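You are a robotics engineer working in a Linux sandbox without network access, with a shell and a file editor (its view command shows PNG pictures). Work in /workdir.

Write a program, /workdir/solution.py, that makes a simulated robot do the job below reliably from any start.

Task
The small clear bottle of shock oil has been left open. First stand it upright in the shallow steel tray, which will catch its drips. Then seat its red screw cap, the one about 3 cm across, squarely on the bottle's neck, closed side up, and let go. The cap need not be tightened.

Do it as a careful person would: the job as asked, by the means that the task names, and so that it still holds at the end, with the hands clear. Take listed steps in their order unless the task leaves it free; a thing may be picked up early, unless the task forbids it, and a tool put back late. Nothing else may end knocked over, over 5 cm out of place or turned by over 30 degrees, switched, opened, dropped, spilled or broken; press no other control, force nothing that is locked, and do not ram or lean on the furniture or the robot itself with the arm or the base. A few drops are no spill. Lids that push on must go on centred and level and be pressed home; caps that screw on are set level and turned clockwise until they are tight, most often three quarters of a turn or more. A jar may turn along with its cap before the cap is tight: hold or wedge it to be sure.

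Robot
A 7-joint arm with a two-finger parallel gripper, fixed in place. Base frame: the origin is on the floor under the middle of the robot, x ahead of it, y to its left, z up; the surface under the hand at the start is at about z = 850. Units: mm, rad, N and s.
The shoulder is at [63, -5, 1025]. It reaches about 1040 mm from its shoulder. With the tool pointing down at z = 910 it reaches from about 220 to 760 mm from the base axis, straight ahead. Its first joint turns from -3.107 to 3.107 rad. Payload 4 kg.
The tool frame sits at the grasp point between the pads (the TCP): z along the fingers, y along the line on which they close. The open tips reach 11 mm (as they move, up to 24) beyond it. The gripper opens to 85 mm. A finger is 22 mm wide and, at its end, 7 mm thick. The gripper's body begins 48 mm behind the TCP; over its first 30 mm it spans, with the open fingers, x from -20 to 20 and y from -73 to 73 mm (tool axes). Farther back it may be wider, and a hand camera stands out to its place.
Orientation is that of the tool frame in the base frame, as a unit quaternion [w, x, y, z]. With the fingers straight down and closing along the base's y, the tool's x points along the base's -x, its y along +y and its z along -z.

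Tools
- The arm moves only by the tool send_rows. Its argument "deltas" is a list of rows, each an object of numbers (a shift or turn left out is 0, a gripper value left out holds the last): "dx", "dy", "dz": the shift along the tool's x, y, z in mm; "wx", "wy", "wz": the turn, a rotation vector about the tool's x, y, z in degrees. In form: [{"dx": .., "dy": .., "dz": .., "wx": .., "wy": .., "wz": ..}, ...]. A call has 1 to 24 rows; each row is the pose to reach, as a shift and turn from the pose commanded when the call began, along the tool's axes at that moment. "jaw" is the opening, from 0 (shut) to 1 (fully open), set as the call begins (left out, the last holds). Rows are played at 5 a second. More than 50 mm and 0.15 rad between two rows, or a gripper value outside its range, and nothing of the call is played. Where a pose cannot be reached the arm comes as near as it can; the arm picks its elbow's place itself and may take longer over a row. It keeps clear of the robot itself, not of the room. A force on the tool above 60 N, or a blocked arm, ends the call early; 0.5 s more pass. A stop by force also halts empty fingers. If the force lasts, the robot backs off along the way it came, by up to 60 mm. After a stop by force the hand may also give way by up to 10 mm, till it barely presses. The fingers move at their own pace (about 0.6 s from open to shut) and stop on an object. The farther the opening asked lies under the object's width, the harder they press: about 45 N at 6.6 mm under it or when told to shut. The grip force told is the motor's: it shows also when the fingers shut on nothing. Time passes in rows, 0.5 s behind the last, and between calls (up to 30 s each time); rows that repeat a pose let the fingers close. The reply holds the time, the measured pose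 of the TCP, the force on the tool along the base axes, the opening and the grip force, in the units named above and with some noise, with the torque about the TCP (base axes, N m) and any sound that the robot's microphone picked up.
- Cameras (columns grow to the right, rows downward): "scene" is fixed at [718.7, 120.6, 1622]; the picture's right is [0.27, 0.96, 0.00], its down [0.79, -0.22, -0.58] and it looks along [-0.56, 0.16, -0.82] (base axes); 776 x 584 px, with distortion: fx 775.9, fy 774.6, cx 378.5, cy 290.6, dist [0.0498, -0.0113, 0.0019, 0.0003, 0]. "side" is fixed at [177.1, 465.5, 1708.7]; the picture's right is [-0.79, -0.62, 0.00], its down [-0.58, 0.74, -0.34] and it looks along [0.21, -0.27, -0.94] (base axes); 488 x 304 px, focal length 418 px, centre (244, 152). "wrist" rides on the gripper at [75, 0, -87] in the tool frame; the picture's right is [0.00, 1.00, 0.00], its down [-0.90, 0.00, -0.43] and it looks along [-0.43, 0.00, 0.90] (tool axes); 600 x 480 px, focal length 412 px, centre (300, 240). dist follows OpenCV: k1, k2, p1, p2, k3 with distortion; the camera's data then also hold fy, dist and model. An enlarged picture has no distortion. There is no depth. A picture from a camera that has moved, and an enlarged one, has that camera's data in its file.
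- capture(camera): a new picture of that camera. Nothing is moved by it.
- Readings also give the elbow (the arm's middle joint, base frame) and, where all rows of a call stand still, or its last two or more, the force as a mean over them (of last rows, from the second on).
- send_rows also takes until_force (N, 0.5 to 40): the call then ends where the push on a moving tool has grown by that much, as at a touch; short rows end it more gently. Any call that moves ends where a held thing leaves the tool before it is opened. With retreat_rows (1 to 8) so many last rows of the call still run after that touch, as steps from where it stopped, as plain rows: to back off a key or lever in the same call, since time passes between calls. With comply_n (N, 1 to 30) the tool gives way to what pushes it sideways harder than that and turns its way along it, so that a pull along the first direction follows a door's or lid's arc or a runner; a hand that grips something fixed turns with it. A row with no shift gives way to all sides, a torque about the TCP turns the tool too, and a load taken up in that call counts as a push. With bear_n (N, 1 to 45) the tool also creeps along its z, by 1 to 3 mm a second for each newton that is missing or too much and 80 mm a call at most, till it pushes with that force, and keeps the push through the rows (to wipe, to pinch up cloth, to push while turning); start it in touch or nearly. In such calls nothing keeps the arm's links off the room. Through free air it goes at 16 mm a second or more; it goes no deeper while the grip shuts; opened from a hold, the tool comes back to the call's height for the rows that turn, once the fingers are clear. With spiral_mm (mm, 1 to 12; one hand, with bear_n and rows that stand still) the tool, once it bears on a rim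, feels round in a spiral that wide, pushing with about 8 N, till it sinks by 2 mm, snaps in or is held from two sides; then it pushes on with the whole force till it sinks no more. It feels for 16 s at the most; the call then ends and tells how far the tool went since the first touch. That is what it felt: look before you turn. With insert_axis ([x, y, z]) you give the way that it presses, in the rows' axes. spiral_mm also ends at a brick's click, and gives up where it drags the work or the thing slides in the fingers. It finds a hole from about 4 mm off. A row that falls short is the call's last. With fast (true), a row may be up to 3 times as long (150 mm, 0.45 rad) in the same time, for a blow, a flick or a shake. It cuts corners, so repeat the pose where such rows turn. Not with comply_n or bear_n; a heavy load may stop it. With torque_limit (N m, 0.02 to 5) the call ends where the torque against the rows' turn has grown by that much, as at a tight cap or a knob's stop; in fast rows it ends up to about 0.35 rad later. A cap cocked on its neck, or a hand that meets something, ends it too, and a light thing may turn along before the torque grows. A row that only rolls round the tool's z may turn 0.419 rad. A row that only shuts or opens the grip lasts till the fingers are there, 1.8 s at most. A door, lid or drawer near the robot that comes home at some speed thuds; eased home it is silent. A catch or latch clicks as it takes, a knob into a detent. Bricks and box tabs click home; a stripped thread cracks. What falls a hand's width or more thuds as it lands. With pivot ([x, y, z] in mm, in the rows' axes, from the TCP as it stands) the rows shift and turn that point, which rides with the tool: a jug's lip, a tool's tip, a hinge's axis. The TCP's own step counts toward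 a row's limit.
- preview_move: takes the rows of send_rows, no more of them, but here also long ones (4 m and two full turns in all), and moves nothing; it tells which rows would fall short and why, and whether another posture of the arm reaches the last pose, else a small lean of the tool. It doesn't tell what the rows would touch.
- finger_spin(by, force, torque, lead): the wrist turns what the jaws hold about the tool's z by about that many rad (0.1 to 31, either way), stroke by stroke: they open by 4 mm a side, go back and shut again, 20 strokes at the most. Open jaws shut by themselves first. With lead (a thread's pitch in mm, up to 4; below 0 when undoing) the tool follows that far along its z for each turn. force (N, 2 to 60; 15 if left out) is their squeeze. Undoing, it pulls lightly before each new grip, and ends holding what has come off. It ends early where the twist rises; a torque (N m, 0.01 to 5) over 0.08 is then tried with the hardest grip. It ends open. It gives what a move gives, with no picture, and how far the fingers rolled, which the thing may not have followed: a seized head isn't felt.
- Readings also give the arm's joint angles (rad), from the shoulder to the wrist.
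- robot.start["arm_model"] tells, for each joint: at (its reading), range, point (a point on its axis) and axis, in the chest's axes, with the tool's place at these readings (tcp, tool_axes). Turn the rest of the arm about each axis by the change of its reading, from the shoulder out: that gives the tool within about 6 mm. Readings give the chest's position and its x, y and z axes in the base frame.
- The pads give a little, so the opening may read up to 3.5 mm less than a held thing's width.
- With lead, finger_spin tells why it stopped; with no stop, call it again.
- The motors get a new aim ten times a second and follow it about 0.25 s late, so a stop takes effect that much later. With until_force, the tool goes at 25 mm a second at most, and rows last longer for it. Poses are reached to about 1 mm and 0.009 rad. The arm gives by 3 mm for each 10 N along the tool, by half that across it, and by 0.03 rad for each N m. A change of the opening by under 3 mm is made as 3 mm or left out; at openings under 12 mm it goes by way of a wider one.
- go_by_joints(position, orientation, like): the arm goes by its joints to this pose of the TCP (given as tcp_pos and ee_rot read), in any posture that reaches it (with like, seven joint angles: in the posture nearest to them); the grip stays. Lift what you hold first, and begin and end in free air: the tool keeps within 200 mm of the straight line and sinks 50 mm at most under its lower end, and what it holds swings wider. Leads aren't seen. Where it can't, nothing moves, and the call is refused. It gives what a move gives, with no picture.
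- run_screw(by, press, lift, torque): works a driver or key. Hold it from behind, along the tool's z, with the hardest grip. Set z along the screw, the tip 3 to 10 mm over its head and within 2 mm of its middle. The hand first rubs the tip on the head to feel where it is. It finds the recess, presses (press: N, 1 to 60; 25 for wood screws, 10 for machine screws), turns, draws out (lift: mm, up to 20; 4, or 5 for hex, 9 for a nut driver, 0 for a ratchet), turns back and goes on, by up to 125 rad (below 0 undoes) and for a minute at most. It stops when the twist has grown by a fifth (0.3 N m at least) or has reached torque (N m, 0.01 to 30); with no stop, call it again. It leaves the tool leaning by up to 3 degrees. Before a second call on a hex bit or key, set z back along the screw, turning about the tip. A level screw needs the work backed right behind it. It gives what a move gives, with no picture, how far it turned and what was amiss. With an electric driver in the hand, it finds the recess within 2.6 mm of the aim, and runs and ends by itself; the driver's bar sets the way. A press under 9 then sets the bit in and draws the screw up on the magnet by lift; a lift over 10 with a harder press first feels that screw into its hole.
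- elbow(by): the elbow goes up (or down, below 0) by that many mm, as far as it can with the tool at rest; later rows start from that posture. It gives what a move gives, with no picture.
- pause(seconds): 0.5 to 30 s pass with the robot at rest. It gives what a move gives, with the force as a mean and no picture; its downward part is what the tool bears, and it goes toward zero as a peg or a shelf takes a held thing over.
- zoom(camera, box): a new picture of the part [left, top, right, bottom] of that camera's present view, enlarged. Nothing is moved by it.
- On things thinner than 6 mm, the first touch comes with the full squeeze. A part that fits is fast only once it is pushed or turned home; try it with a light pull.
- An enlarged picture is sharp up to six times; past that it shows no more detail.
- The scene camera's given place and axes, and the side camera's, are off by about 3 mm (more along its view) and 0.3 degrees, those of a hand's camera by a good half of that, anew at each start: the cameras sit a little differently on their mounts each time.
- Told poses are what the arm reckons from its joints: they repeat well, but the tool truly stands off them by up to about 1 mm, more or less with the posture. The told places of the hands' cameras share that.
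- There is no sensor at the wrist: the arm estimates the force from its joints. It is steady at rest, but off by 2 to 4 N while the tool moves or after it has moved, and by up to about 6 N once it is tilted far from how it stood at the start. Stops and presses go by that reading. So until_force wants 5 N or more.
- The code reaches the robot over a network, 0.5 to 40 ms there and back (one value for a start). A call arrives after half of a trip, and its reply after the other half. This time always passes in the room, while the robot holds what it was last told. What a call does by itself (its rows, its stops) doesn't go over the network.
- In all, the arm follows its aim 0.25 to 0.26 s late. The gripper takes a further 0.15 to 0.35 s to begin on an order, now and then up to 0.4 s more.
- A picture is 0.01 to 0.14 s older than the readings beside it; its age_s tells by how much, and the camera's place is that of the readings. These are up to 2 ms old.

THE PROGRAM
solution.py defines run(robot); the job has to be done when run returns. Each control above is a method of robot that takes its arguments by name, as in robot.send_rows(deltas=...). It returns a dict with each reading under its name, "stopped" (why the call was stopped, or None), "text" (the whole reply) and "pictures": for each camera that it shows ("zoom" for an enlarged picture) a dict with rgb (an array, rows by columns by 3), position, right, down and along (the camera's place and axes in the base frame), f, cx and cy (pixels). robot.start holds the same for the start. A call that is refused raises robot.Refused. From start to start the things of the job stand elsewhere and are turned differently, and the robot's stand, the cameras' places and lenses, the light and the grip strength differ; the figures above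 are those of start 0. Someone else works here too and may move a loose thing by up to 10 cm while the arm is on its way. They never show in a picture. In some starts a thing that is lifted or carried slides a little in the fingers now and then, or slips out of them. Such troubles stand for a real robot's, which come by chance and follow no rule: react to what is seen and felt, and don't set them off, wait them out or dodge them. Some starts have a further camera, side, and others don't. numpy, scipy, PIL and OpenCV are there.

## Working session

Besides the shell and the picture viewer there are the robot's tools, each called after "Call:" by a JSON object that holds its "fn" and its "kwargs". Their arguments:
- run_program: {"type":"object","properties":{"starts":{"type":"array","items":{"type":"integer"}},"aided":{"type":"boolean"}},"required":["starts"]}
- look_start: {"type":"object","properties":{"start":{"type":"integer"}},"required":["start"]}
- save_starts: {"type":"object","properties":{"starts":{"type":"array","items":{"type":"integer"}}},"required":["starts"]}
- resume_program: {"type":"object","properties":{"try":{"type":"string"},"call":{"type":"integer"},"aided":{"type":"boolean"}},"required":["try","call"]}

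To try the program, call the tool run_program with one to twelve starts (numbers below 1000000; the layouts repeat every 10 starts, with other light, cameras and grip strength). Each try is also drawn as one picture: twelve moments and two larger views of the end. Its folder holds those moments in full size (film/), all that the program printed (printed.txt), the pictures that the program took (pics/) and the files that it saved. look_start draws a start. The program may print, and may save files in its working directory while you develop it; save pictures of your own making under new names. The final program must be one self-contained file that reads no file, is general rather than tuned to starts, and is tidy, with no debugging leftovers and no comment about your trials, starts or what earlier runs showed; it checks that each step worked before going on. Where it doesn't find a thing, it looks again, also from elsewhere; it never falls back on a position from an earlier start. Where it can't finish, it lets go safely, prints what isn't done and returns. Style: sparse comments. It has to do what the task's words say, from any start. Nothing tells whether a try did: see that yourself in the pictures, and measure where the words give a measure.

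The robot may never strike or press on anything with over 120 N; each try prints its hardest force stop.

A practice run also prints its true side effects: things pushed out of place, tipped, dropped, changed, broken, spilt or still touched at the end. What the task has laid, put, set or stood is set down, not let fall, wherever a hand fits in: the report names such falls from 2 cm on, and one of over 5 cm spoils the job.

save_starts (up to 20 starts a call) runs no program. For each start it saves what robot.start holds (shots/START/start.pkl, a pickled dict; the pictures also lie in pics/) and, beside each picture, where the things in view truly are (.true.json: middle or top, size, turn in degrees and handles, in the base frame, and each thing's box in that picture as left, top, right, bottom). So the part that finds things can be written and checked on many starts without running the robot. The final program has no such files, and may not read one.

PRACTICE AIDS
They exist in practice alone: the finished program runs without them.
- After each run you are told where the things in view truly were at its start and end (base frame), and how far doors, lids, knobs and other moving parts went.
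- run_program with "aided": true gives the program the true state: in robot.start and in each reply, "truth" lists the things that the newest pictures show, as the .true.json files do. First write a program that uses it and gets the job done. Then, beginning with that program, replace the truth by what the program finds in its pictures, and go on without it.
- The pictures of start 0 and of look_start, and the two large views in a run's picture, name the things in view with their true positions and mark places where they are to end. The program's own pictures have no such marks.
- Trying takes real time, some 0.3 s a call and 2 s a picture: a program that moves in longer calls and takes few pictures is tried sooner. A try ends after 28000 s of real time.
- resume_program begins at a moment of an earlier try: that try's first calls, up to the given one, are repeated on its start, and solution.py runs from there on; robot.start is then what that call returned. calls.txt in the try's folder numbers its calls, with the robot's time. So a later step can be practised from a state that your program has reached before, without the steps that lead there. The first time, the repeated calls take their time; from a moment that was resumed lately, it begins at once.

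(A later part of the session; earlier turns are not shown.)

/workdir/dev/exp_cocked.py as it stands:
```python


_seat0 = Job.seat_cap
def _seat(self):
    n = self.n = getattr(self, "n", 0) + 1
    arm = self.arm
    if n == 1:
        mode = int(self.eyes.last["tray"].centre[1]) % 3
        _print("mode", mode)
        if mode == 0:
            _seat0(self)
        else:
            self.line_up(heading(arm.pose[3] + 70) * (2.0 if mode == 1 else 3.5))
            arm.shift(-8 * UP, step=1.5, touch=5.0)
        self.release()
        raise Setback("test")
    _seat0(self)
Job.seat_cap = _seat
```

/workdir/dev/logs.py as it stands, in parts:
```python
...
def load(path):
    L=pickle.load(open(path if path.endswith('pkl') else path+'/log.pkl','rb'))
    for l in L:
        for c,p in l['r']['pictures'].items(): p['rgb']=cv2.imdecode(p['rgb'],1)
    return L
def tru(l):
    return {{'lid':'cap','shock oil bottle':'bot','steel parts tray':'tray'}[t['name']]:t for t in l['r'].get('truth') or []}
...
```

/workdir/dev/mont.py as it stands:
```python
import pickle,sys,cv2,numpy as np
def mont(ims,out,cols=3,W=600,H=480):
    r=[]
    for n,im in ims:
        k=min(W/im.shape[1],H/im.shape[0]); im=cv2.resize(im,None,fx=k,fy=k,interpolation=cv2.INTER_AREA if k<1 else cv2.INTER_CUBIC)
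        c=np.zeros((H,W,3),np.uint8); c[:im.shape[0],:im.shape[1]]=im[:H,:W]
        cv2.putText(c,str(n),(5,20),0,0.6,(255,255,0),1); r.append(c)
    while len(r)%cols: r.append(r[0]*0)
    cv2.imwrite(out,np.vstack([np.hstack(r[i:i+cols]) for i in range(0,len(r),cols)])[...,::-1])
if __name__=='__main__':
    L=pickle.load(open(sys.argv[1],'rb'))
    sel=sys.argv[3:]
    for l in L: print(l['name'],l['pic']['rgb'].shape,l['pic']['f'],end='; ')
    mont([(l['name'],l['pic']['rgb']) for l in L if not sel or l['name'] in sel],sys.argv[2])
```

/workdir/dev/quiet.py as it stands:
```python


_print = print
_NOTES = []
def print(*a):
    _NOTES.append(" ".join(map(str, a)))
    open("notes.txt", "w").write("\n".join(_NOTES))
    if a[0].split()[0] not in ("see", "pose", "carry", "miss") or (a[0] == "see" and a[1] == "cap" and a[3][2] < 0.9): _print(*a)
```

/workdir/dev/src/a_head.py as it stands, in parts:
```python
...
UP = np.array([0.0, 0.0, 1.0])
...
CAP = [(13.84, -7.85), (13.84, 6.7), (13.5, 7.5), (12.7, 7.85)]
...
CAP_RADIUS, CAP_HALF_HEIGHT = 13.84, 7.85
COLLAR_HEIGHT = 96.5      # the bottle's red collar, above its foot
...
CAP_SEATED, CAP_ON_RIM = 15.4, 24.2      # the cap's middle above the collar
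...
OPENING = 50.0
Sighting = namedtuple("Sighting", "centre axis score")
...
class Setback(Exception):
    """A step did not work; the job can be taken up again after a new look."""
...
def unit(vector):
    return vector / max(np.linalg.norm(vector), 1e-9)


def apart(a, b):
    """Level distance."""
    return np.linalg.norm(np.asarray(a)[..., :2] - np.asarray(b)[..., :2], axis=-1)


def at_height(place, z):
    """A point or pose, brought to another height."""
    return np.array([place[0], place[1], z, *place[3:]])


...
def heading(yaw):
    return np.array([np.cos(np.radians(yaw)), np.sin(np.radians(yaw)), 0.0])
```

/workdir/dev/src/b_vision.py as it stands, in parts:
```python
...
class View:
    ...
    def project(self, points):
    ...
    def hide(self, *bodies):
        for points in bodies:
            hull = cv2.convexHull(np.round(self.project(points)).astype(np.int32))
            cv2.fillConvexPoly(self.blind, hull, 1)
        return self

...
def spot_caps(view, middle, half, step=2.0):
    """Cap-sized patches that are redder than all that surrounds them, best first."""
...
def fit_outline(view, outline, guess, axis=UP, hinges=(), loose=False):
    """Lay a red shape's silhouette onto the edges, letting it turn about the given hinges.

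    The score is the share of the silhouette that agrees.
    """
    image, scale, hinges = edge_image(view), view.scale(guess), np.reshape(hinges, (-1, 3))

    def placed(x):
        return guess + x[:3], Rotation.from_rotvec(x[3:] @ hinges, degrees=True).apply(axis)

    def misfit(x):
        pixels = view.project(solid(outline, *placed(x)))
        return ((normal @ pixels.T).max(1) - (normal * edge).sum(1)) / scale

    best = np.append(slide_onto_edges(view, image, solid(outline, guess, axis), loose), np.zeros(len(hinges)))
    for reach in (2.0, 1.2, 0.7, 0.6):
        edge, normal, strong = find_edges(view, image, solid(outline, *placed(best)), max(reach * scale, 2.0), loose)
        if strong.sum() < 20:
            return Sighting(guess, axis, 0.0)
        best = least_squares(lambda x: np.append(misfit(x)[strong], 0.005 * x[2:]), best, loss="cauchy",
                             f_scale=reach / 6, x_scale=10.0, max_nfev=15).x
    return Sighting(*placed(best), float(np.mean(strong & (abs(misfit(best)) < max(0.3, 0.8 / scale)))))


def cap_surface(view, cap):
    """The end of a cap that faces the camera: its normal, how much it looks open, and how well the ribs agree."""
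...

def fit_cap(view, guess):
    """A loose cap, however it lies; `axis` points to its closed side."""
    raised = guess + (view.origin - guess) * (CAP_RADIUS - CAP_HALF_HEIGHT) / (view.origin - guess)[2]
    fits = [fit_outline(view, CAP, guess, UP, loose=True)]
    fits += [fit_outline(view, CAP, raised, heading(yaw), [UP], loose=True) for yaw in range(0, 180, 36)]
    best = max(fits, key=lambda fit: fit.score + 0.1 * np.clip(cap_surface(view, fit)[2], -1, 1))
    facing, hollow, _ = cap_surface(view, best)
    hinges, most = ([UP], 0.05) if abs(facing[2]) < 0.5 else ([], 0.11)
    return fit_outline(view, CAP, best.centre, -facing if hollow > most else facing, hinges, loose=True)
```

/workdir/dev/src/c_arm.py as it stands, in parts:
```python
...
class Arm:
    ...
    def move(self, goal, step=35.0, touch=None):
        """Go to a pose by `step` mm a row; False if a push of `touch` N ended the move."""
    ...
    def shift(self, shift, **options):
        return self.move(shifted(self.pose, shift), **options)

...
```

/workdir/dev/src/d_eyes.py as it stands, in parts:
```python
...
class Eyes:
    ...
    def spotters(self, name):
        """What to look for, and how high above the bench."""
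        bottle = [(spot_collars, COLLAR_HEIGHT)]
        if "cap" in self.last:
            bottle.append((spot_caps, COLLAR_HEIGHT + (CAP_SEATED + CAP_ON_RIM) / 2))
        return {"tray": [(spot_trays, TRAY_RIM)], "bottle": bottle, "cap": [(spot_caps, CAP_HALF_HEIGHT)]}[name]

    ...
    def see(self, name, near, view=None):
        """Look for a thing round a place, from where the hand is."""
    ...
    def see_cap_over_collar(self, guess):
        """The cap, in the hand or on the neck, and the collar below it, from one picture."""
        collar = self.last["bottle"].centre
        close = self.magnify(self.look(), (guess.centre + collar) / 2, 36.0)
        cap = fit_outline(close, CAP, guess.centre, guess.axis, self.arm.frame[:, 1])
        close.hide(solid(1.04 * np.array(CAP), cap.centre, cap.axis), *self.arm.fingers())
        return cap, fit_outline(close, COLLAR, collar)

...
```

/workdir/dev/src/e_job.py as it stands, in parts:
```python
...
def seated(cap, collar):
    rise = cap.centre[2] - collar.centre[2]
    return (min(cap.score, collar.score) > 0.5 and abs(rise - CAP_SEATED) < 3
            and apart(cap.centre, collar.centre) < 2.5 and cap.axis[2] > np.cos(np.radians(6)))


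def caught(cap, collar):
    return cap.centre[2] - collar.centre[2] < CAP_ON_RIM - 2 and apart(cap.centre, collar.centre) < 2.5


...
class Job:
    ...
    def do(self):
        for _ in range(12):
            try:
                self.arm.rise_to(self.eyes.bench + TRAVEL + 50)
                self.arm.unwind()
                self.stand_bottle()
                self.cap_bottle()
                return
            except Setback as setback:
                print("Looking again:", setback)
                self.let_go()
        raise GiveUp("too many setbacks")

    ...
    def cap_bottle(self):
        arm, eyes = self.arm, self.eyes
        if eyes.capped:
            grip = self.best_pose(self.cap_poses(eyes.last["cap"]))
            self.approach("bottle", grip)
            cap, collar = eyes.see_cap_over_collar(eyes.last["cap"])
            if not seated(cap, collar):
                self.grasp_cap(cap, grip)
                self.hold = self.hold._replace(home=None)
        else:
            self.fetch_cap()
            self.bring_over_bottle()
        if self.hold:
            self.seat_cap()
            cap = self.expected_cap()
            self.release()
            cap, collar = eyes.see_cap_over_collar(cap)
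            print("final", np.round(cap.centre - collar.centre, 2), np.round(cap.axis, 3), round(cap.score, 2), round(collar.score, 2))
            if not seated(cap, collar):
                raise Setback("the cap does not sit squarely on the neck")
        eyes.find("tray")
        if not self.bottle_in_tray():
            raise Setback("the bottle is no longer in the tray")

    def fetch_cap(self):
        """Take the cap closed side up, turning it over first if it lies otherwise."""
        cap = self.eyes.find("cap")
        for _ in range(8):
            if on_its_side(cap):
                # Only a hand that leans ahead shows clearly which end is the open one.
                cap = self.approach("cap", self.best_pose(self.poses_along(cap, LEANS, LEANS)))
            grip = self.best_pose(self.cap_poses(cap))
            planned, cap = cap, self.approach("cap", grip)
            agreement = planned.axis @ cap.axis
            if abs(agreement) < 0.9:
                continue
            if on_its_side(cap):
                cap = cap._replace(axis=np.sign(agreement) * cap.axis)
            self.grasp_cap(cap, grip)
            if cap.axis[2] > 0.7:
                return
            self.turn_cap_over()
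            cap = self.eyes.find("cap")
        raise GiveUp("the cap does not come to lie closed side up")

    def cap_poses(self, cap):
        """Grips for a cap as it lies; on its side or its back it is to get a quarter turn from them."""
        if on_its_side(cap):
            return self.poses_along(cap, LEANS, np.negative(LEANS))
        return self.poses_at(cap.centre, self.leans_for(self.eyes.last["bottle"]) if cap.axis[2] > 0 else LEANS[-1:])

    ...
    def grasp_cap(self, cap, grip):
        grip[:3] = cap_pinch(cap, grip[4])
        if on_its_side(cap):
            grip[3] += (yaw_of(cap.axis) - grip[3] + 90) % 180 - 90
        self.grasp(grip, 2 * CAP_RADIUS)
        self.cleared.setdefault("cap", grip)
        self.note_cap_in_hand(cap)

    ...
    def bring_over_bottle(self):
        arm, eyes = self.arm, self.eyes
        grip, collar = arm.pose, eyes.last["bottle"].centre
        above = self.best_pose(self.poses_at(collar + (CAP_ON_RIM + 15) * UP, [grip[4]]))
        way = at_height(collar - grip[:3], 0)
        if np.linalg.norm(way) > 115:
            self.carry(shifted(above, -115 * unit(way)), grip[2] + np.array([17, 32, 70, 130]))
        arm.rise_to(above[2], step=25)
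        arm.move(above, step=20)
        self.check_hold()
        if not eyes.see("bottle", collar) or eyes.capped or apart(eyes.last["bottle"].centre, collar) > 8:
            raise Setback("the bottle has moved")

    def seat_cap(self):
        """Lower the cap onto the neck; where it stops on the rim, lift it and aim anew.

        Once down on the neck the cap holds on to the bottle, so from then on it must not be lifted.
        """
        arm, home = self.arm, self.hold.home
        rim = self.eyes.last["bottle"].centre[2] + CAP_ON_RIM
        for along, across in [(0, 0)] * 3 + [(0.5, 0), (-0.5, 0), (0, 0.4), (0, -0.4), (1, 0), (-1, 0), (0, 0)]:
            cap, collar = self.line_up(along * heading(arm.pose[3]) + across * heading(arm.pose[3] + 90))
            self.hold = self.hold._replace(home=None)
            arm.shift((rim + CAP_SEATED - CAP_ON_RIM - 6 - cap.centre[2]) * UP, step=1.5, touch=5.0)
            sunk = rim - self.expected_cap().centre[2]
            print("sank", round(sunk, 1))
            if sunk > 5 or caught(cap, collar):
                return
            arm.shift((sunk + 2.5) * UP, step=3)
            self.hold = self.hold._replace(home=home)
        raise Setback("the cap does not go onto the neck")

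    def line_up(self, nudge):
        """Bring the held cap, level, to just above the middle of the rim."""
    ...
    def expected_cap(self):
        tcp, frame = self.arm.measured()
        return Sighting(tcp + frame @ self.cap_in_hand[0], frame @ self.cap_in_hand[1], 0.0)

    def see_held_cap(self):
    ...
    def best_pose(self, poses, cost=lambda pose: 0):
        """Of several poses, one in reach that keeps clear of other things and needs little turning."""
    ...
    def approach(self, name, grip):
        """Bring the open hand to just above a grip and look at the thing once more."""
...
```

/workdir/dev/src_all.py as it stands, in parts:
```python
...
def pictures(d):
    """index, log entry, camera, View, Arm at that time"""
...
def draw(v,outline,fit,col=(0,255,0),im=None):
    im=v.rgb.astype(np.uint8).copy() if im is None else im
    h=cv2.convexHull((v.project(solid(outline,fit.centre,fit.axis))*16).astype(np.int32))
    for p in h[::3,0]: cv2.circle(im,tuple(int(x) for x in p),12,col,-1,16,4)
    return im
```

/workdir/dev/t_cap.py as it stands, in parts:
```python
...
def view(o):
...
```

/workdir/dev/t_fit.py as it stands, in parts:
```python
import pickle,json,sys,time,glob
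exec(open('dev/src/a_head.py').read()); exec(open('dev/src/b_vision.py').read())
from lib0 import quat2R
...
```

View /workdir/runs/019_start23/film.png

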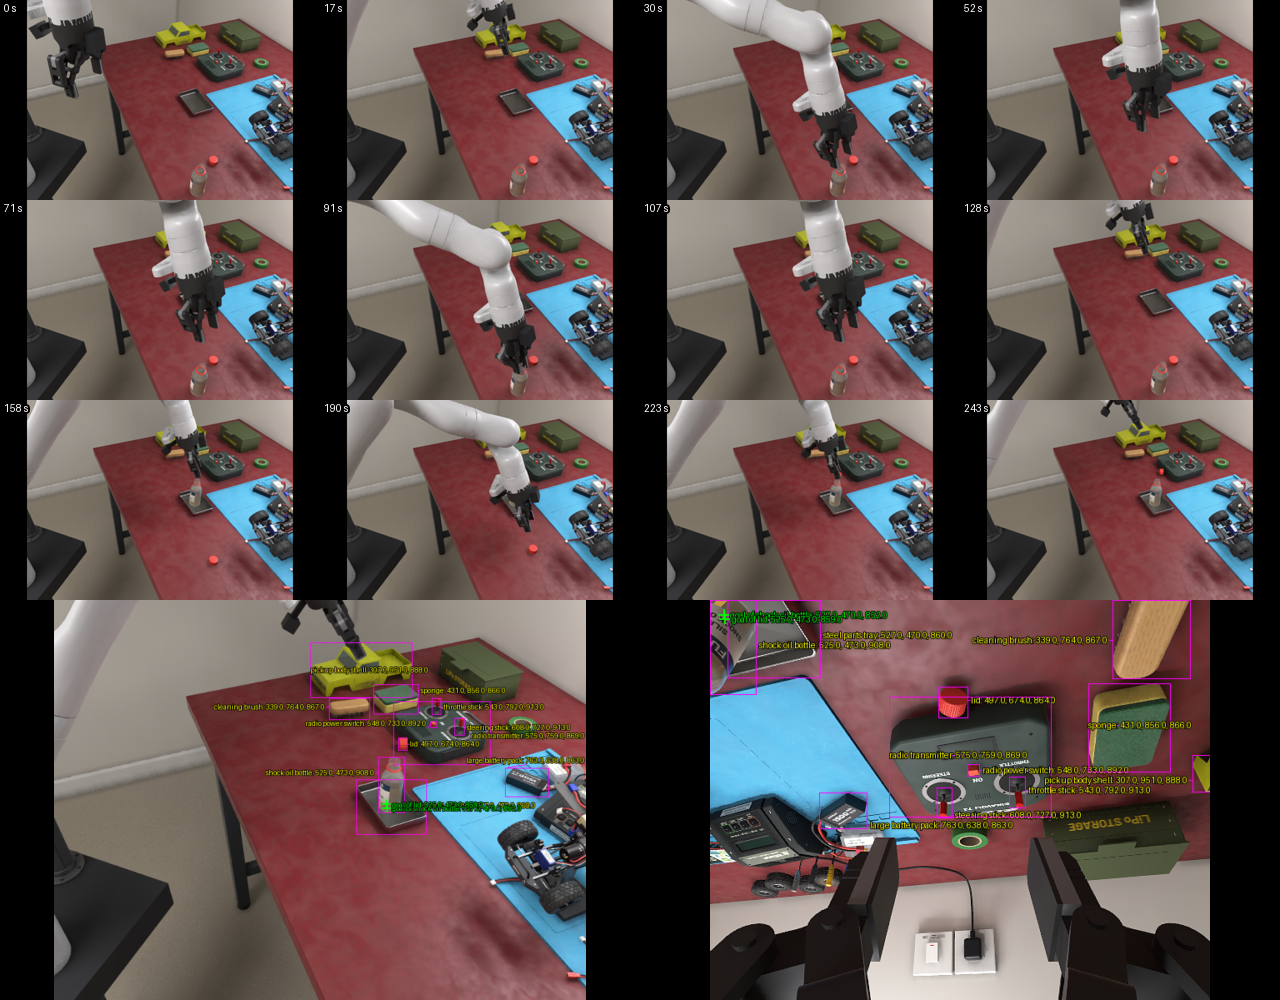

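```bash
cd /workdir; cat > dev/grips.py <<'E'
import pickle,glob,sys,numpy as np
from scipy.spatial.transform import Rotation
for d in sorted(glob.glob('runs/0*')):
    try: L=pickle.load(open(d+'/log.pkl','rb'))
    except Exception: continue
    out=[]
    for i,l in enumerate(L):
        if l['call']=='send_rows' and 'jaw' in l['kw'] and l['kw']['jaw']<0.33 and 'where' in l:
            r=l['r']; w,x,y,z=r['ee_rot']; R=Rotation.from_quat([x,y,z,w]).as_matrix()
            lean=np.degrees(np.arctan2(-R[2,0],-R[2,2]))
            res='ok'
            for m in L[i+1:]:
                if m['call']=='send_rows' and 'jaw' in m['kw']: break
                if 'left the tool' in (m['r'].get('stopped') or ''): res='SLIP+%d'%(m['r']['tcp_pos'][2]-r['tcp_pos'][2])
            out.append('%s l%.0f z%.0f a%.1f w%.1f f%.0f %s'%('B' if r['tcp_pos'][2]>940 else 'c',lean,r['tcp_pos'][2]+19*R[2,2]-850,l['kw']['jaw']*85,r['gripper_width'],r['gripper_force'],res))
    if any('SLIP' in o for o in out) or d.endswith('23'): print(d[5:],' | '.join(out))
E
python dev/grips.py
```

```text
Traceback (most recent call last):
  File "/workdir/dev/grips.py", line 8, in <module>
    if l['call']=='send_rows' and 'jaw' in l['kw'] and l['kw']['jaw']<0.33 and 'where' in l:
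       ~^^^^^^^^
KeyError: 'call'
```

```bash
cd /workdir; sed -i "s/if l\['call'\]=='send_rows' and 'jaw' in l\['kw'\] and/if l.get('call')=='send_rows' and 'jaw' in l['kw'] and/" dev/grips.py; python dev/grips.py
```

```text
009_start2 B l10 z101 a16.0 w21.9 f26 ok | c l10 z7 a22.0 w27.5 f26 SLIP+150
010_start8 B l10 z101 a18.0 w21.7 f18 ok | c l10 z9 a24.0 w27.7 f17 SLIP+16
011_start20 B l10 z100 a18.2 w22.2 f20 ok | B l10 z100 a18.2 w22.6 f22 ok | B l10 z100 a18.2 w22.6 f20 SLIP+29 | B l30 z104 a18.2 w21.8 f20 ok | B l30 z104 a18.2 w21.8 f19 ok | B l30 z104 a18.2 w21.8 f19 SLIP+30 | B l30 z104 a18.2 w21.8 f20 ok | B l30 z104 a18.2 w21.8 f20 ok | B l30 z104 a18.2 w21.4 f20 SLIP+31 | B l30 z104 a18.2 w21.8 f20 SLIP+31
012_start23 B l20 z104 a18.2 w22.1 f20 ok | c l20 z11 a24.3 w27.6 f20 SLIP+129
013_start20 B l10 z103 a18.2 w21.4 f20 SLIP+32 | c l10 z8 a24.3 w27.7 f22 ok
016_start29 B l10 z103 a18.4 w21.6 f18 ok | c l30 z11 a24.1 w27.2 f18 SLIP+27 | c l30 z11 a24.1 w27.5 f18 ok | c l20 z13 a24.1 w27.5 f18 ok | c l30 z11 a24.1 w27.2 f18 ok | c l10 z12 a24.1 w27.2 f18 ok | c l10 z9 a24.1 w27.2 f18 ok
016_start31 B l10 z103 a18.4 w22.0 f19 ok | c l30 z12 a24.1 w27.5 f18 ok | c l30 z12 a24.1 w27.5 f18 SLIP+19
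017_start23 B l20 z105 a18.4 w22.1 f21 ok | c l20 z11 a24.1 w27.6 f20 ok
018_start22 B l10 z102 a18.4 w22.1 f20 SLIP+32 | B l10 z103 a18.4 w22.1 f20 ok | c l30 z13 a24.1 w27.5 f20 ok | c l30 z11 a24.1 w27.5 f19 ok | c l30 z12 a24.1 w27.3 f20 ok | c l10 z13 a24.1 w27.3 f19 ok | c l10 z9 a24.1 w27.5 f19 ok
019_start23 B l20 z105 a18.4 w22.1 f20 SLIP+32 | B l20 z105 a18.4 w21.6 f20 SLIP+33 | B l20 z105 a18.4 w21.2 f20 SLIP+32 | B l20 z105 a18.4 w21.2 f20 SLIP+32 | B l20 z105 a18.4 w21.2 f20 ok | c l20 z11 a24.1 w27.6 f21 SLIP+16 | c l20 z10 a24.1 w27.6 f20 ok
019_start31 B l20 z104 a18.4 w22.0 f19 ok | c l20 z11 a24.1 w27.5 f18 ok | c l30 z12 a24.1 w27.2 f19 ok | c l10 z11 a24.1 w27.2 f19 ok | c l20 z11 a24.1 w27.5 f18 SLIP+16 | c l20 z9 a24.1 w27.2 f19 ok
```

```bash
cd /workdir; cat > dev/t_cock.py <<'E'
exec(open('/workdir/dev/src_all.py').read())
ims=[]
for d in ('runs/019_start20','runs/019_start21'):
    for i,l,c,v in pictures(d):
        t=tru(l)
        if c=='zoom' and 'cap' in t and 'bot' in t and 964<t['cap']['centre'][2]<972 and apart(t['cap']['centre'],t['bot']['centre'])<10:
            p=v.project(np.array(t['cap']['centre']))
            if not (0<p[0]<v.size[0] and 0<p[1]<v.size[1]): continue
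            print(d,i,'>'.join(l['where'][3:]),t['cap']['centre'],t['cap']['tilt'],t['bot']['centre'])
            ims.append((f'{d[-2:]} {i}',v.rgb.astype(np.uint8)))
mont(ims[:12],'dev/a.png',4,400,320)
E
python dev/t_cock.py; grep -n -A12 "test" runs/019_start20/notes.txt | head -20;  grep -n -A12 "test" runs/019_start21/notes.txt | head -20
```

```text
runs/019_start20 72 stand_bottle>find>see>measure>magnify [314.0, 407.0, 967.0] 38 [315.0, 401.0, 908.0]
runs/019_start20 73 stand_bottle>find>see>measure>magnify [314.0, 407.0, 967.0] 38 [315.0, 401.0, 908.0]
runs/019_start20 112 stand_bottle>find>see>measure>magnify [314.0, 407.0, 967.0] 38 [315.0, 401.0, 908.0]
runs/019_start21 82 stand_bottle>find>see>measure>magnify [477.0, 495.0, 968.0] 25 [477.0, 492.0, 908.0]
runs/019_start21 83 stand_bottle>find>see>measure>magnify [477.0, 495.0, 968.0] 25 [477.0, 492.0, 908.0]
20:Looking again: test
21-see tray [314.9 395.9 870. ] [-0.71  0.71  0.  ] 0.97
22-see bottle [314.6 397.8 949.1] [0. 0. 1.] 0.64
23-see bottle [310.9 401.8 972.2] [-0.39 -0.92  0.  ] 0.68
24-see bottle [556.4 641.6 942.4] [0. 0. 1.] 0.25
25-see bottle [642.7 685.8 989.2] [-0.69  0.72  0.  ] 0.33
26-see bottle [517.8 630.4 991.2] [-0.55  0.83  0.  ] 0.31
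27-see bottle [496.2 769.5 934.5] [0. 0. 1.] 0.23
28-see bottle [875.4 997.  820.1] [-0.03 -1.    0.  ] 0.23
29-see bottle [469.7 767.7 966.2] [ 0.  0. -1.] 0.4
30-see bottle [765.9 476.8 939.5] [0. 0. 1.] 0.42
31-see bottle [819.3 553.  985.4] [0. 0. 1.] 0.42
32-see bottle [745.2 458.1 998.7] [0.98 0.18 0.  ] 0.48
22:Looking again: test
23-see tray [472.9 490.3 870. ] [-0.71  0.71  0.  ] 0.98
24-see bottle [475.  492.7 948.9] [0. 0. 1.] 0.62
25-see bottle [476.5 495.6 965.9] [0. 0. 1.] 0.42
26-see bottle [178.5 571.1 946.5] [0. 0. 1.] 0.0
27-see bottle [175.9 568.1 972.3] [-0.31 -0.95 -0.  ] 0.0
28-see bottle [887.3 542.1 902.6] [0. 0. 1.] 0.36
29-see bottle [833.1 591.7 976.8] [-0.59  0.81  0.  ] 0.33
30-see bottle [867.4 575.6 973.2] [0. 0. 1.] 0.39
31-see bottle [ 641.7  591.9 1011.1] [ 0.43 -0.9   0.  ] 0.48
32-see bottle [874.4 428.3 956.6] [ 0.71 -0.71  0.  ] 0.27
33-see bottle [ 726.1  528.2 1013.5] [-0.82  0.57  0.  ] 0.34
34-see bottle [923.7 437.8 924.2] [0. 0. 1.] 0.28
```

View /workdir/dev/a.png

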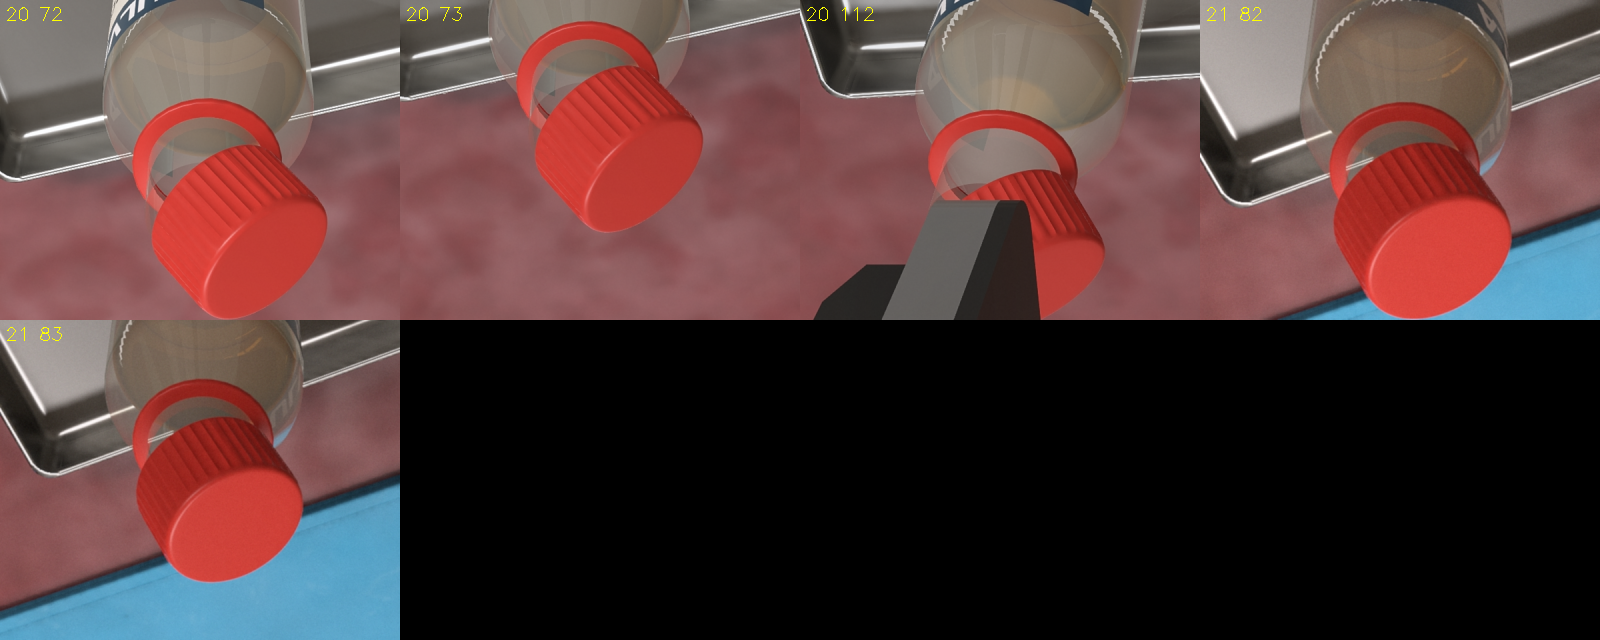

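```bash
cd /workdir; python - <<'E'
def sub(f,a,b,n=1):
    s=open(f).read(); assert s.count(a)==n,(f,a,s.count(a)); open(f,'w').write(s.replace(a,b))
f='dev/src/b_vision.py'
s=open(f).read()
a=s.index('def fit_cap(view, guess):')
s=s[:a]+'''def fit_cap(view, guess):
    """A cap that stands, lies on its side or else is tilted; `axis` points to its closed side."""
    raised = guess + (view.origin - guess) * (CAP_RADIUS - CAP_HALF_HEIGHT) / (view.origin - guess)[2]
    resting = [(guess, UP, [])] + [(raised, heading(yaw), [UP]) for yaw in range(0, 180, 36)]
    tilted = [(guess, unit(UP + 0.6 * heading(yaw)), np.eye(3)[:2]) for yaw in range(0, 360, 60)]
    for starts in (resting, tilted):
        fits = [fit_outline(view, CAP, *start, loose=True) for start in starts]
        best = np.argmax([fit.score + 0.1 * np.clip(cap_surface(view, fit)[2], -1, 1) for fit in fits])
        facing, hollow, _ = cap_surface(view, fits[best])
        is_open = hollow > (0.05 if abs(facing[2]) < 0.5 else 0.11)
        cap = fit_outline(view, CAP, fits[best].centre, -facing if is_open else facing, starts[best][2], loose=True)
        if cap.score > 0.75:
            break
    return cap
'''
open(f,'w').write(s)
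E
cat > dev/t_cock.py <<'E'
exec(open('/workdir/dev/src_all.py').read())
ims=[]
for d in ('runs/019_start20','runs/019_start21','runs/019_start22','runs/019_start24','runs/019_start31'):
    last=None
    for i,l,c,v in pictures(d):
        t=tru(l)
        if c=='wrist': last=v
        if c!='zoom' or 'find' not in l['where'] : continue
        v.hide(*v.fingers)
        mid=v.origin+v.axes[2]*(969.8-v.origin[2])/v.axes[2][2]
        on='cap' in t and 'bot' in t and 960<t['cap']['centre'][2]<972 and apart(t['cap']['centre'],mid)<40
        if on:
            g=spot_caps(last,at_height(mid,966.3),60)
            if not g: print('nospot',d,i); continue
            t0=time.time(); f=fit_cap(v,g[0].centre)
            print(d,i,t['cap']['centre'],t['cap']['tilt'],'|',f.centre,f.axis,round(np.degrees(np.arccos(f.axis[2]))),round(f.score,2),round(g[0].score,2),round(time.time()-t0,1))
            ims.append((f'{d[-2:]} {i}',draw(v,CAP,f)))
        elif not ('cap' in t and apart(t['cap']['centre'],v.origin+v.axes[2]*(858-v.origin[2])/v.axes[2][2])<40):
            f=fit_cap(v,mid)
            print('   false',i,round(f.score,2),round(f.centre[2]-969.8),end='')
    print()
mont(ims[:12],'dev/a.png',4,400,320)
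E
python dev/t_cock.py
```

```text
   false 11 0.24 -126   false 36 0.0 0runs/019_start20 72 [314.0, 407.0, 967.0] 38 | [ 317.19  406.41  962.55] [-0.11  0.61  0.78] 39 0.96 0.57 1.7
runs/019_start20 73 [314.0, 407.0, 967.0] 38 | [ 317.42  406.52  962.14] [-0.1   0.61  0.78] 38 0.98 0.57 1.8
   false 80 0.68 38   false 81 0.0 0   false 82 0.61 34   false 87 0.0 -5   false 88 0.0 0   false 89 0.7 -13   false 94 0.47 3   false 95 0.0 0   false 96 0.48 45   false 97 0.0 0   false 98 0.47 5   false 102 0.38 25   false 103 0.0 0   false 104 0.47 -48   false 105 0.3 21   false 112 0.0 0   false 115 0.0 0runs/019_start20 121 [314.0, 407.0, 967.0] 38 | [ 323.05  402.24  939.94] [ 0.09 -0.01  1.  ] 5 0.84 0.56 0.6
   false 124 0.0 0   false 127 0.0 0   false 131 0.0 0   false 132 0.19 7   false 133 0.0 0   false 136 0.0 0   false 137 0.0 0   false 138 0.0 0   false 141 0.0 0   false 152 0.0 0   false 166 0.0 0
   false 14 0.33 -160   false 40 0.0 0runs/019_start21 82 [477.0, 495.0, 968.0] 25 | [ 475.92  496.66  966.6 ] [-0.01  0.41  0.91] 24 0.96 0.6 1.3
runs/019_start21 83 [477.0, 495.0, 968.0] 25 | [ 476.15  496.79  966.17] [-0.03  0.42  0.91] 25 0.97 0.59 1.3
   false 89 0.0 0   false 90 0.0 0   false 93 0.61 -10   false 94 0.0 0   false 95 0.0 0   false 96 0.0 0   false 97 0.0 0   false 98 0.63 -9   false 101 0.55 5   false 102 0.0 0   false 103 0.68 -50   false 104 0.51 29   false 105 0.0 0   false 106 0.0 0   false 109 0.74 33   false 110 0.53 2   false 113 0.62 30   false 114 0.0 0   false 115 0.0 0   false 116 0.69 15   false 123 0.26 21   false 124 0.0 0   false 125 0.17 30   false 136 0.0 0   false 137 0.0 0   false 140 0.0 0   false 141 0.0 0   false 144 0.0 0   false 145 0.0 0
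   false 13 0.46 -30   false 38 0.0 0runs/019_start22 75 [362.0, 447.0, 963.0] 0 | [ 359.16  445.35  964.84] [ 0.  0.  1.] 0 0.82 0.47 0.5
runs/019_start22 76 [362.0, 447.0, 963.0] 0 | [ 359.16  445.31  964.84] [ 0.  0.  1.] 0 0.82 0.47 0.5

   false 12 0.63 -73   false 38 0.0 0runs/019_start24 76 [344.0, 359.0, 963.0] 0 | [ 341.7   358.39  968.2 ] [ 0.  0.  1.] 0 0.81 0.44 0.8
runs/019_start24 77 [344.0, 359.0, 963.0] 0 | [ 341.53  358.34  968.46] [ 0.  0.  1.] 0 0.76 0.44 0.5

   false 11 0.24 -129   false 36 0.0 0   false 67 0.5 54   false 70 0.0 0   false 77 0.0 0   false 80 0.0 0   false 83 0.0 0   false 106 0.0 0   false 137 0.0 0   false 158 0.47 55   false 161 0.0 0
```

View /workdir/dev/a.png

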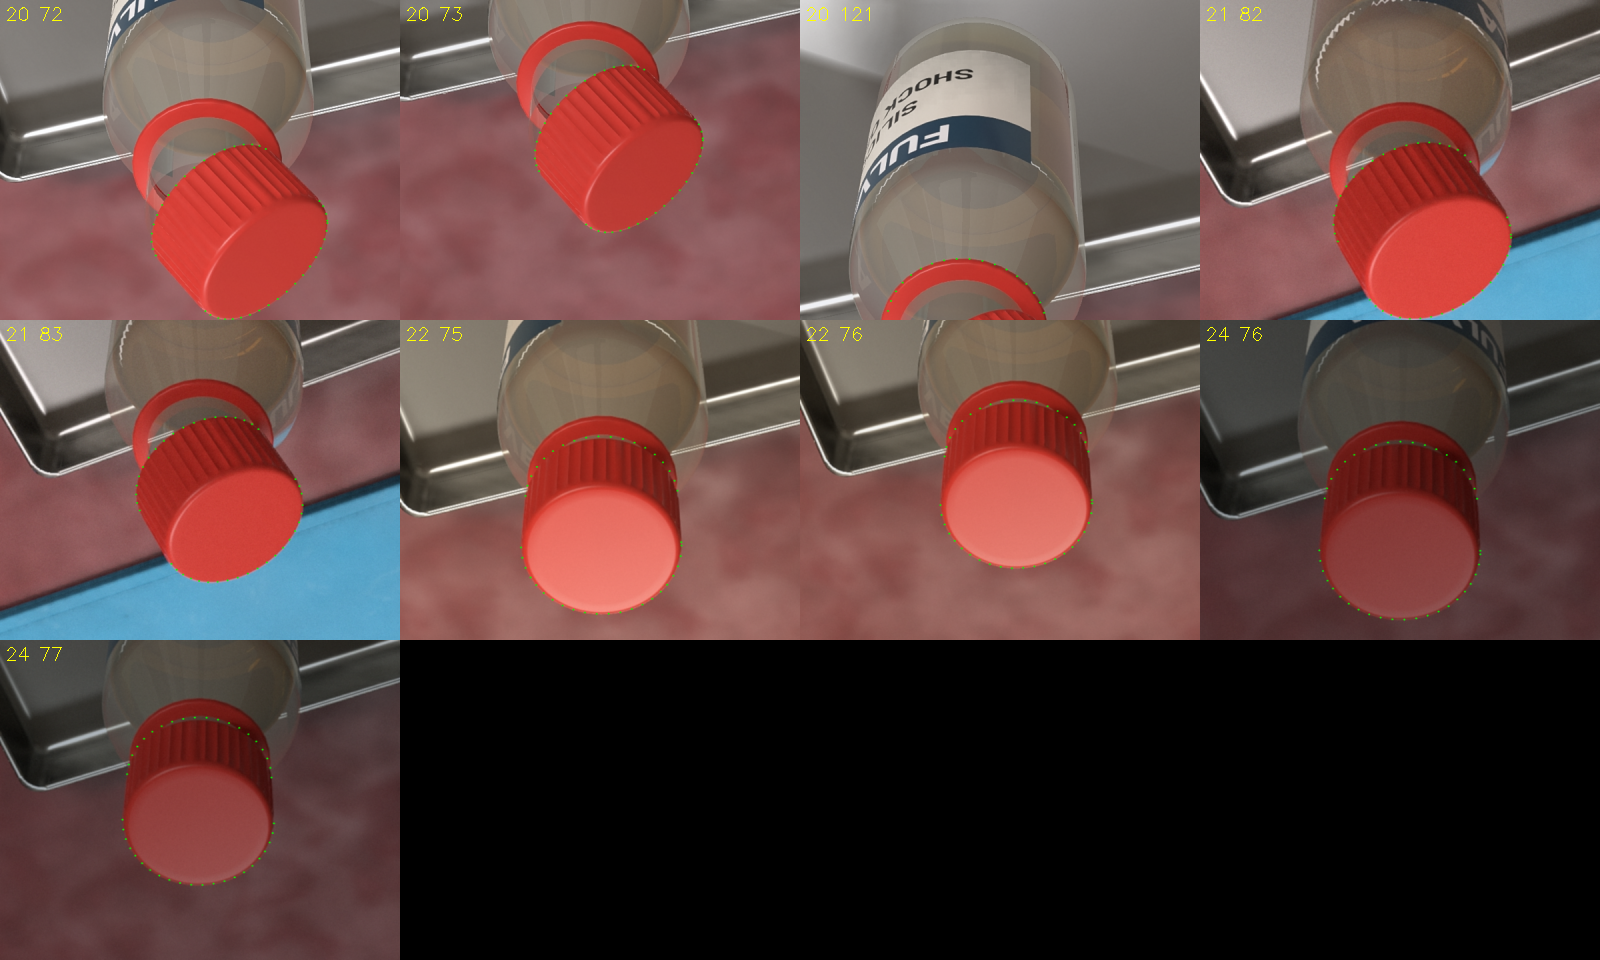

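```bash
cd /workdir; python - <<'E'
def sub(f,a,b,n=1):
    s=open(f).read(); assert s.count(a)==n,(f,a,s.count(a)); open(f,'w').write(s.replace(a,b))
f='dev/src/b_vision.py'
s=open(f).read()
a=s.index('def fit_cap(view, guess):')
s=s[:a]+'''def fit_cap(view, guess):
    """A cap that stands, lies on its side or else is tilted; `axis` points to its closed side."""
    def best_of(starts):
        fits = [fit_outline(view, CAP, *start, loose=True) for start in starts]
        best = np.argmax([fit.score + 0.1 * np.clip(cap_surface(view, fit)[2], -1, 1) for fit in fits])
        facing, hollow, _ = cap_surface(view, fits[best])
        is_open = hollow > (0.05 if abs(facing[2]) < 0.5 else 0.11)
        return fit_outline(view, CAP, fits[best].centre, -facing if is_open else facing, starts[best][2], loose=True)

    raised = guess + (view.origin - guess) * (CAP_RADIUS - CAP_HALF_HEIGHT) / (view.origin - guess)[2]
    cap = best_of([(guess, UP, [])] + [(raised, heading(yaw), [UP]) for yaw in range(0, 180, 36)])
    if cap.score < 0.85:
        tilted = best_of([(guess, unit(UP + 0.6 * heading(yaw)), np.eye(3)[:2]) for yaw in range(0, 360, 60)])
        DBG[:] = cap, tilted
        if tilted.score > max(cap.score + 0.15, 0.85):
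            return tilted
    return cap
DBG=[]
'''
open(f,'w').write(s)
sub(f,'''    return Sighting(*placed(best), float(np.mean(strong & (abs(misfit(best)) < max(0.3, 0.8 / scale)))))
''','''    agreeing = strong & (abs(misfit(best)) < max(0.3, 0.8 / scale))
    return Sighting(*placed(best), agreeing.sum() / max(len(agreeing), 90 if loose else 30))
''')
E
cat > dev/t_cock2.py <<'E'
exec(open('/workdir/dev/src_all.py').read())
ims=[]
for d in sorted(glob.glob('runs/01[6-9]_*')):
    last=None
    for i,l,c,v in pictures(d):
        t=tru(l)
        if c=='wrist': last=v
        if c!='zoom' or v.width<40 or 'cap' not in t: continue
        cc=np.array(t['cap']['centre']); p=v.project(cc)
        if not (960<cc[2]<972 and 100<p[0]<v.size[0]-100 and 100<p[1]<v.size[1]-100): continue
        v.hide(*v.fingers)
        g=spot_caps(last,at_height(cc,966.3),60)
        if not g: print('nospot',d,i); continue
        DBG.clear(); f=fit_cap(v,g[0].centre)
        print(d[5:],i,t['cap']['tilt'],'|',f.centre-cc,round(np.degrees(np.arccos(f.axis[2]))),round(f.score,2),[(round(np.degrees(np.arccos(x.axis[2]))),round(float(x.score),2)) for x in DBG])
E
python dev/t_cock2.py; cat dev/t_cap.py | head -30
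```

```text
016_start28 338 0 | [ 1.68  1.03 -0.12] 0 0.78 [(0, 0.78), (2, 0.81)]
016_start29 305 0 | [-1.93 -1.49  1.82] 3 0.91 [(0, 0.42), (3, 0.91)]
017_start2 81 0 | [-1.12  0.9   3.47] 0 0.8 [(0, 0.8), (1, 0.76)]
017_start20 84 0 | [-6.78 -5.28  9.2 ] 0 0.42 [(0, 0.42), (2, 0.8)]
017_start23 81 0 | [-0.96  1.96  1.04] 0 0.92 []
017_start29 81 0 | [-1.98 -1.27  1.8 ] 0 0.85 []
017_start31 74 0 | [ 1.78  0.57  1.26] 0 0.92 []
017_start8 66 0 | [-1.02 -0.13  0.84] 0 0.78 [(0, 0.78), (2, 0.81)]
018_start22 175 0 | [-1.92 -1.1   0.95] 0 0.74 [(0, 0.74), (1, 0.78)]
018_start24 156 0 | [-1.74 -0.65  3.45] 0 0.82 [(0, 0.82), (2, 0.82)]
018_start25 165 0 | [ 0.21 -1.56  0.68] 0 0.81 [(0, 0.81), (1, 0.77)]
018_start26 116 0 | [ 0.39  0.72 -0.44] 0 0.9 []
018_start27 107 0 | [ 0.19  1.41  2.68] 0 0.82 [(0, 0.82), (3, 0.78)]
019_start20 72 38 | [ 2.74 -0.87 -3.67] 38 0.96 [(90, 0.78), (38, 0.96)]
019_start20 73 38 | [ 3.14 -0.67 -4.33] 39 0.98 [(90, 0.68), (39, 0.97)]
019_start21 82 25 | [-0.97  1.72 -1.57] 25 0.95 [(0, 0.5), (25, 0.95)]
019_start21 83 25 | [-0.82  1.81 -1.88] 25 0.96 [(0, 0.43), (25, 0.96)]
019_start22 75 0 | [-2.84 -1.65  1.83] 0 0.82 [(0, 0.82), (3, 0.88)]
019_start22 76 0 | [-2.83 -1.68  1.83] 0 0.81 [(0, 0.81), (3, 0.84)]
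019_start22 81 0 | [-2.1  -0.79  0.67] 0 0.83 [(0, 0.83), (3, 0.82)]
019_start22 82 0 | [-2.12 -0.8   0.62] 0 0.79 [(0, 0.79), (3, 0.82)]
019_start22 84 0 | [-2.17 -0.93  0.66] 0 0.76 [(0, 0.76), (1, 0.8)]
019_start24 76 0 | [-2.29 -0.6   5.19] 0 0.81 [(0, 0.81), (3, 0.83)]
019_start24 77 0 | [-2.47 -0.66  5.47] 0 0.76 [(0, 0.76), (2, 0.78)]
019_start24 82 0 | [-1.83 -0.49  4.35] 2 0.86 [(0, 0.62), (2, 0.86)]
019_start24 83 0 | [-1.87 -0.48  4.36] 0 0.79 [(0, 0.79), (1, 0.82)]
019_start24 85 0 | [-1.79 -0.46  4.02] 0 0.82 [(0, 0.82), (4, 0.78)]
019_start31 194 0 | [ 0.91  0.35  2.15] 0 0.76 [(0, 0.76), (3, 0.76)]
exec(open('/workdir/dev/src_all.py').read())
import re
from multiprocessing import Pool
out=pickle.load(open('dev/caps.pkl','rb'))
def view(o):
    v=View.__new__(View); v.__dict__.update(o); v.rgb=v.rgb.astype(np.float32)
    if o['tilt']<20: v.axis=UP
    elif o['tilt']>160: v.axis=-UP
    else:
        run,st=o['name'].split(':')[0].split('_'); v.axis=None
        for m in re.finditer(r'flip \d \[.*?\] \[(.*?)\] \[\(\[.*?\], (\d+), (.*?)\)',open(f'runs/{run}_start{st}/printed.txt').read()):
            if abs(float(m[3])-o['yaw'])<4:
                a=np.array(m[1].split(),float); h=heading(o['yaw']+90); v.axis=h*np.sign(h@a)
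    return v
def job(o):
    v=view(o); t=time.time()
    g=v.guess if v.guess is not None else at_height(v.true,857.85)
    f=fit_cap(v,g); facing,hollow,ribs=cap_surface(v,f)
    return f,hollow,ribs,abs(f.axis@unit(v.origin-f.centre)),time.time()-t
if __name__=='__main__':
    cv2.setNumThreads(1)
    R=Pool(2).map(job,out); bad=[]
    H={0:[],1:[]}
    for o,(f,hollow,ribs,see,t) in zip(out,R):
        v=view(o)
        if v.axis is None: continue
        d=f.axis@v.axis; e=np.linalg.norm(f.centre-v.true)
        if abs(d)>0.98 and see>0.3: H[int(v.axis@(v.origin-v.true)<0)].append(round(float(hollow),3))
        if (d if see>0.15 else abs(d))<0.98 or f.score<0.8:
            print(v.name,v.tilt,'dot %.2f err %.1f score %.2f hollow %.3f ribs %.2f see %.2f'%(d,e,f.score,hollow,ribs,see),v.guess is None); bad.append((v.name,draw(v,CAP,f)[40:440,100:500]))
```

```bash
cd /workdir; python - <<'E'
def sub(f,a,b,n=1):
    s=open(f).read(); assert s.count(a)==n,(f,a,s.count(a)); open(f,'w').write(s.replace(a,b))
sub('dev/src/b_vision.py','''    if cap.score < 0.85:
        tilted = best_of([(guess, unit(UP + 0.6 * heading(yaw)), np.eye(3)[:2]) for yaw in range(0, 360, 60)])
        DBG[:] = cap, tilted
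        if tilted.score > max(cap.score + 0.15, 0.85):
            return tilted
    return cap
DBG=[]
''','''    if cap.score > 0.85:
        return cap
    tilted = best_of([(guess, unit(UP + 0.6 * heading(yaw)), np.eye(3)[:2]) for yaw in range(0, 360, 60)])
    doubt = np.interp(np.hypot(*tilted.axis[:2]), [0, 0.3], [0.05, 0.12])
    return tilted._replace(score=tilted.score - doubt) if tilted.score - doubt > cap.score else cap
''')
sub('dev/src/d_eyes.py','''        if "cap" in self.last:
            bottle.append((spot_caps, COLLAR_HEIGHT + (CAP_SEATED + CAP_ON_RIM) / 2))
''','''        if "cap" in self.last and self.arm.width > OPENING - 10:
            bottle.insert(0, (spot_caps, COLLAR_HEIGHT + (CAP_SEATED + CAP_ON_RIM) / 2))
''')
f='dev/src/e_job.py'
sub(f,'''            grip = self.best_pose(self.cap_poses(eyes.last["cap"]))
            self.approach("bottle", grip)
            cap, collar = eyes.see_cap_over_collar(eyes.last["cap"])
            if not seated(cap, collar):
                self.grasp_cap(cap, grip)
                self.hold = self.hold._replace(home=None)
        else:
''','''            cap, collar = self.retake_cap()
        else:
''')
sub(f,'''    def fetch_cap(self):
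''','''    def retake_cap(self):
        """Look at a cap that is on the bottle already, and take hold of it unless it is seated."""
        arm, eyes = self.arm, self.eyes
        cap = eyes.last["cap"]
        grip = self.best_pose(self.cap_poses(cap), lambda pose: -40 * cap.axis @ heading(pose[3]))
        self.approach("bottle", grip)
        cap, collar = eyes.see_cap_over_collar(eyes.last["cap"])
        if min(cap.score, collar.score) < 0.5:
            raise Setback("the cap on the bottle is not clearly seen")
        eyes.last["bottle"] = collar
        if not seated(cap, collar):
            self.grasp_cap(cap, grip)
            self.hold = self.hold._replace(home=None)
            if not caught(cap, collar):
                self.hold = self.hold._replace(home=self.cleared["cap"])
                arm.shift(18 * UP, step=4)
        return cap, collar

    def fetch_cap(self):
''')
sub(f,'''        if not eyes.see("bottle", collar) or eyes.capped or apart(''','''        if not eyes.see("bottle", collar) or apart(''')
sub(f,'''            cap, collar = self.line_up(along * heading(arm.pose[3]) + across * heading(arm.pose[3] + 90))
            self.hold = self.hold._replace(home=None)
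            arm.shift((rim + CAP_SEATED - CAP_ON_RIM - 6 - cap.centre[2]) * UP, step=1.5, touch=5.0)
            sunk = rim - self.expected_cap().centre[2]
            print("sank", round(sunk, 1))
            if sunk > 5 or caught(cap, collar):
                return
            arm.shift((sunk + 2.5) * UP, step=3)
            self.hold = self.hold._replace(home=home)
''','''            cap, collar = self.line_up(along * heading(arm.pose[3]) + across * heading(arm.pose[3] + 90))
            above = arm.pose
            self.hold = self.hold._replace(home=None)
            arm.shift((collar.centre[2] + CAP_SEATED - 6 - cap.centre[2]) * UP, step=1.5, touch=5.0)
            cap, collar = self.see_held_cap()
            print("sank", round(above[2] - arm.pose[2], 1), np.round(cap.centre - collar.centre, 2), np.round(cap.axis, 3), round(cap.score, 2), round(collar.score, 2))
            if caught(cap, collar):
                return
            arm.move(above, step=3)
            self.hold = self.hold._replace(home=home)
''')
sub(f,'''        rim = self.eyes.last["bottle"].centre[2] + CAP_ON_RIM
''','')
sub(f,'for _ in range(12):','for _ in range(20):')
sub('dev/exp_cocked.py','''        mode = int(self.eyes.last["tray"].centre[1]) % 3''','''        mode = 1''')
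sub('dev/exp_cocked.py','''heading(arm.pose[3] + 70) * (2.0 if mode == 1 else 3.5)''','''heading(arm.pose[3] + int(arm.pose[0] * 1000) % 360) * 1.8''')
E
dev/build.sh dev/exp_cocked.py dev/quiet.py dev/logger.py
```

```text
1094 solution.py
```

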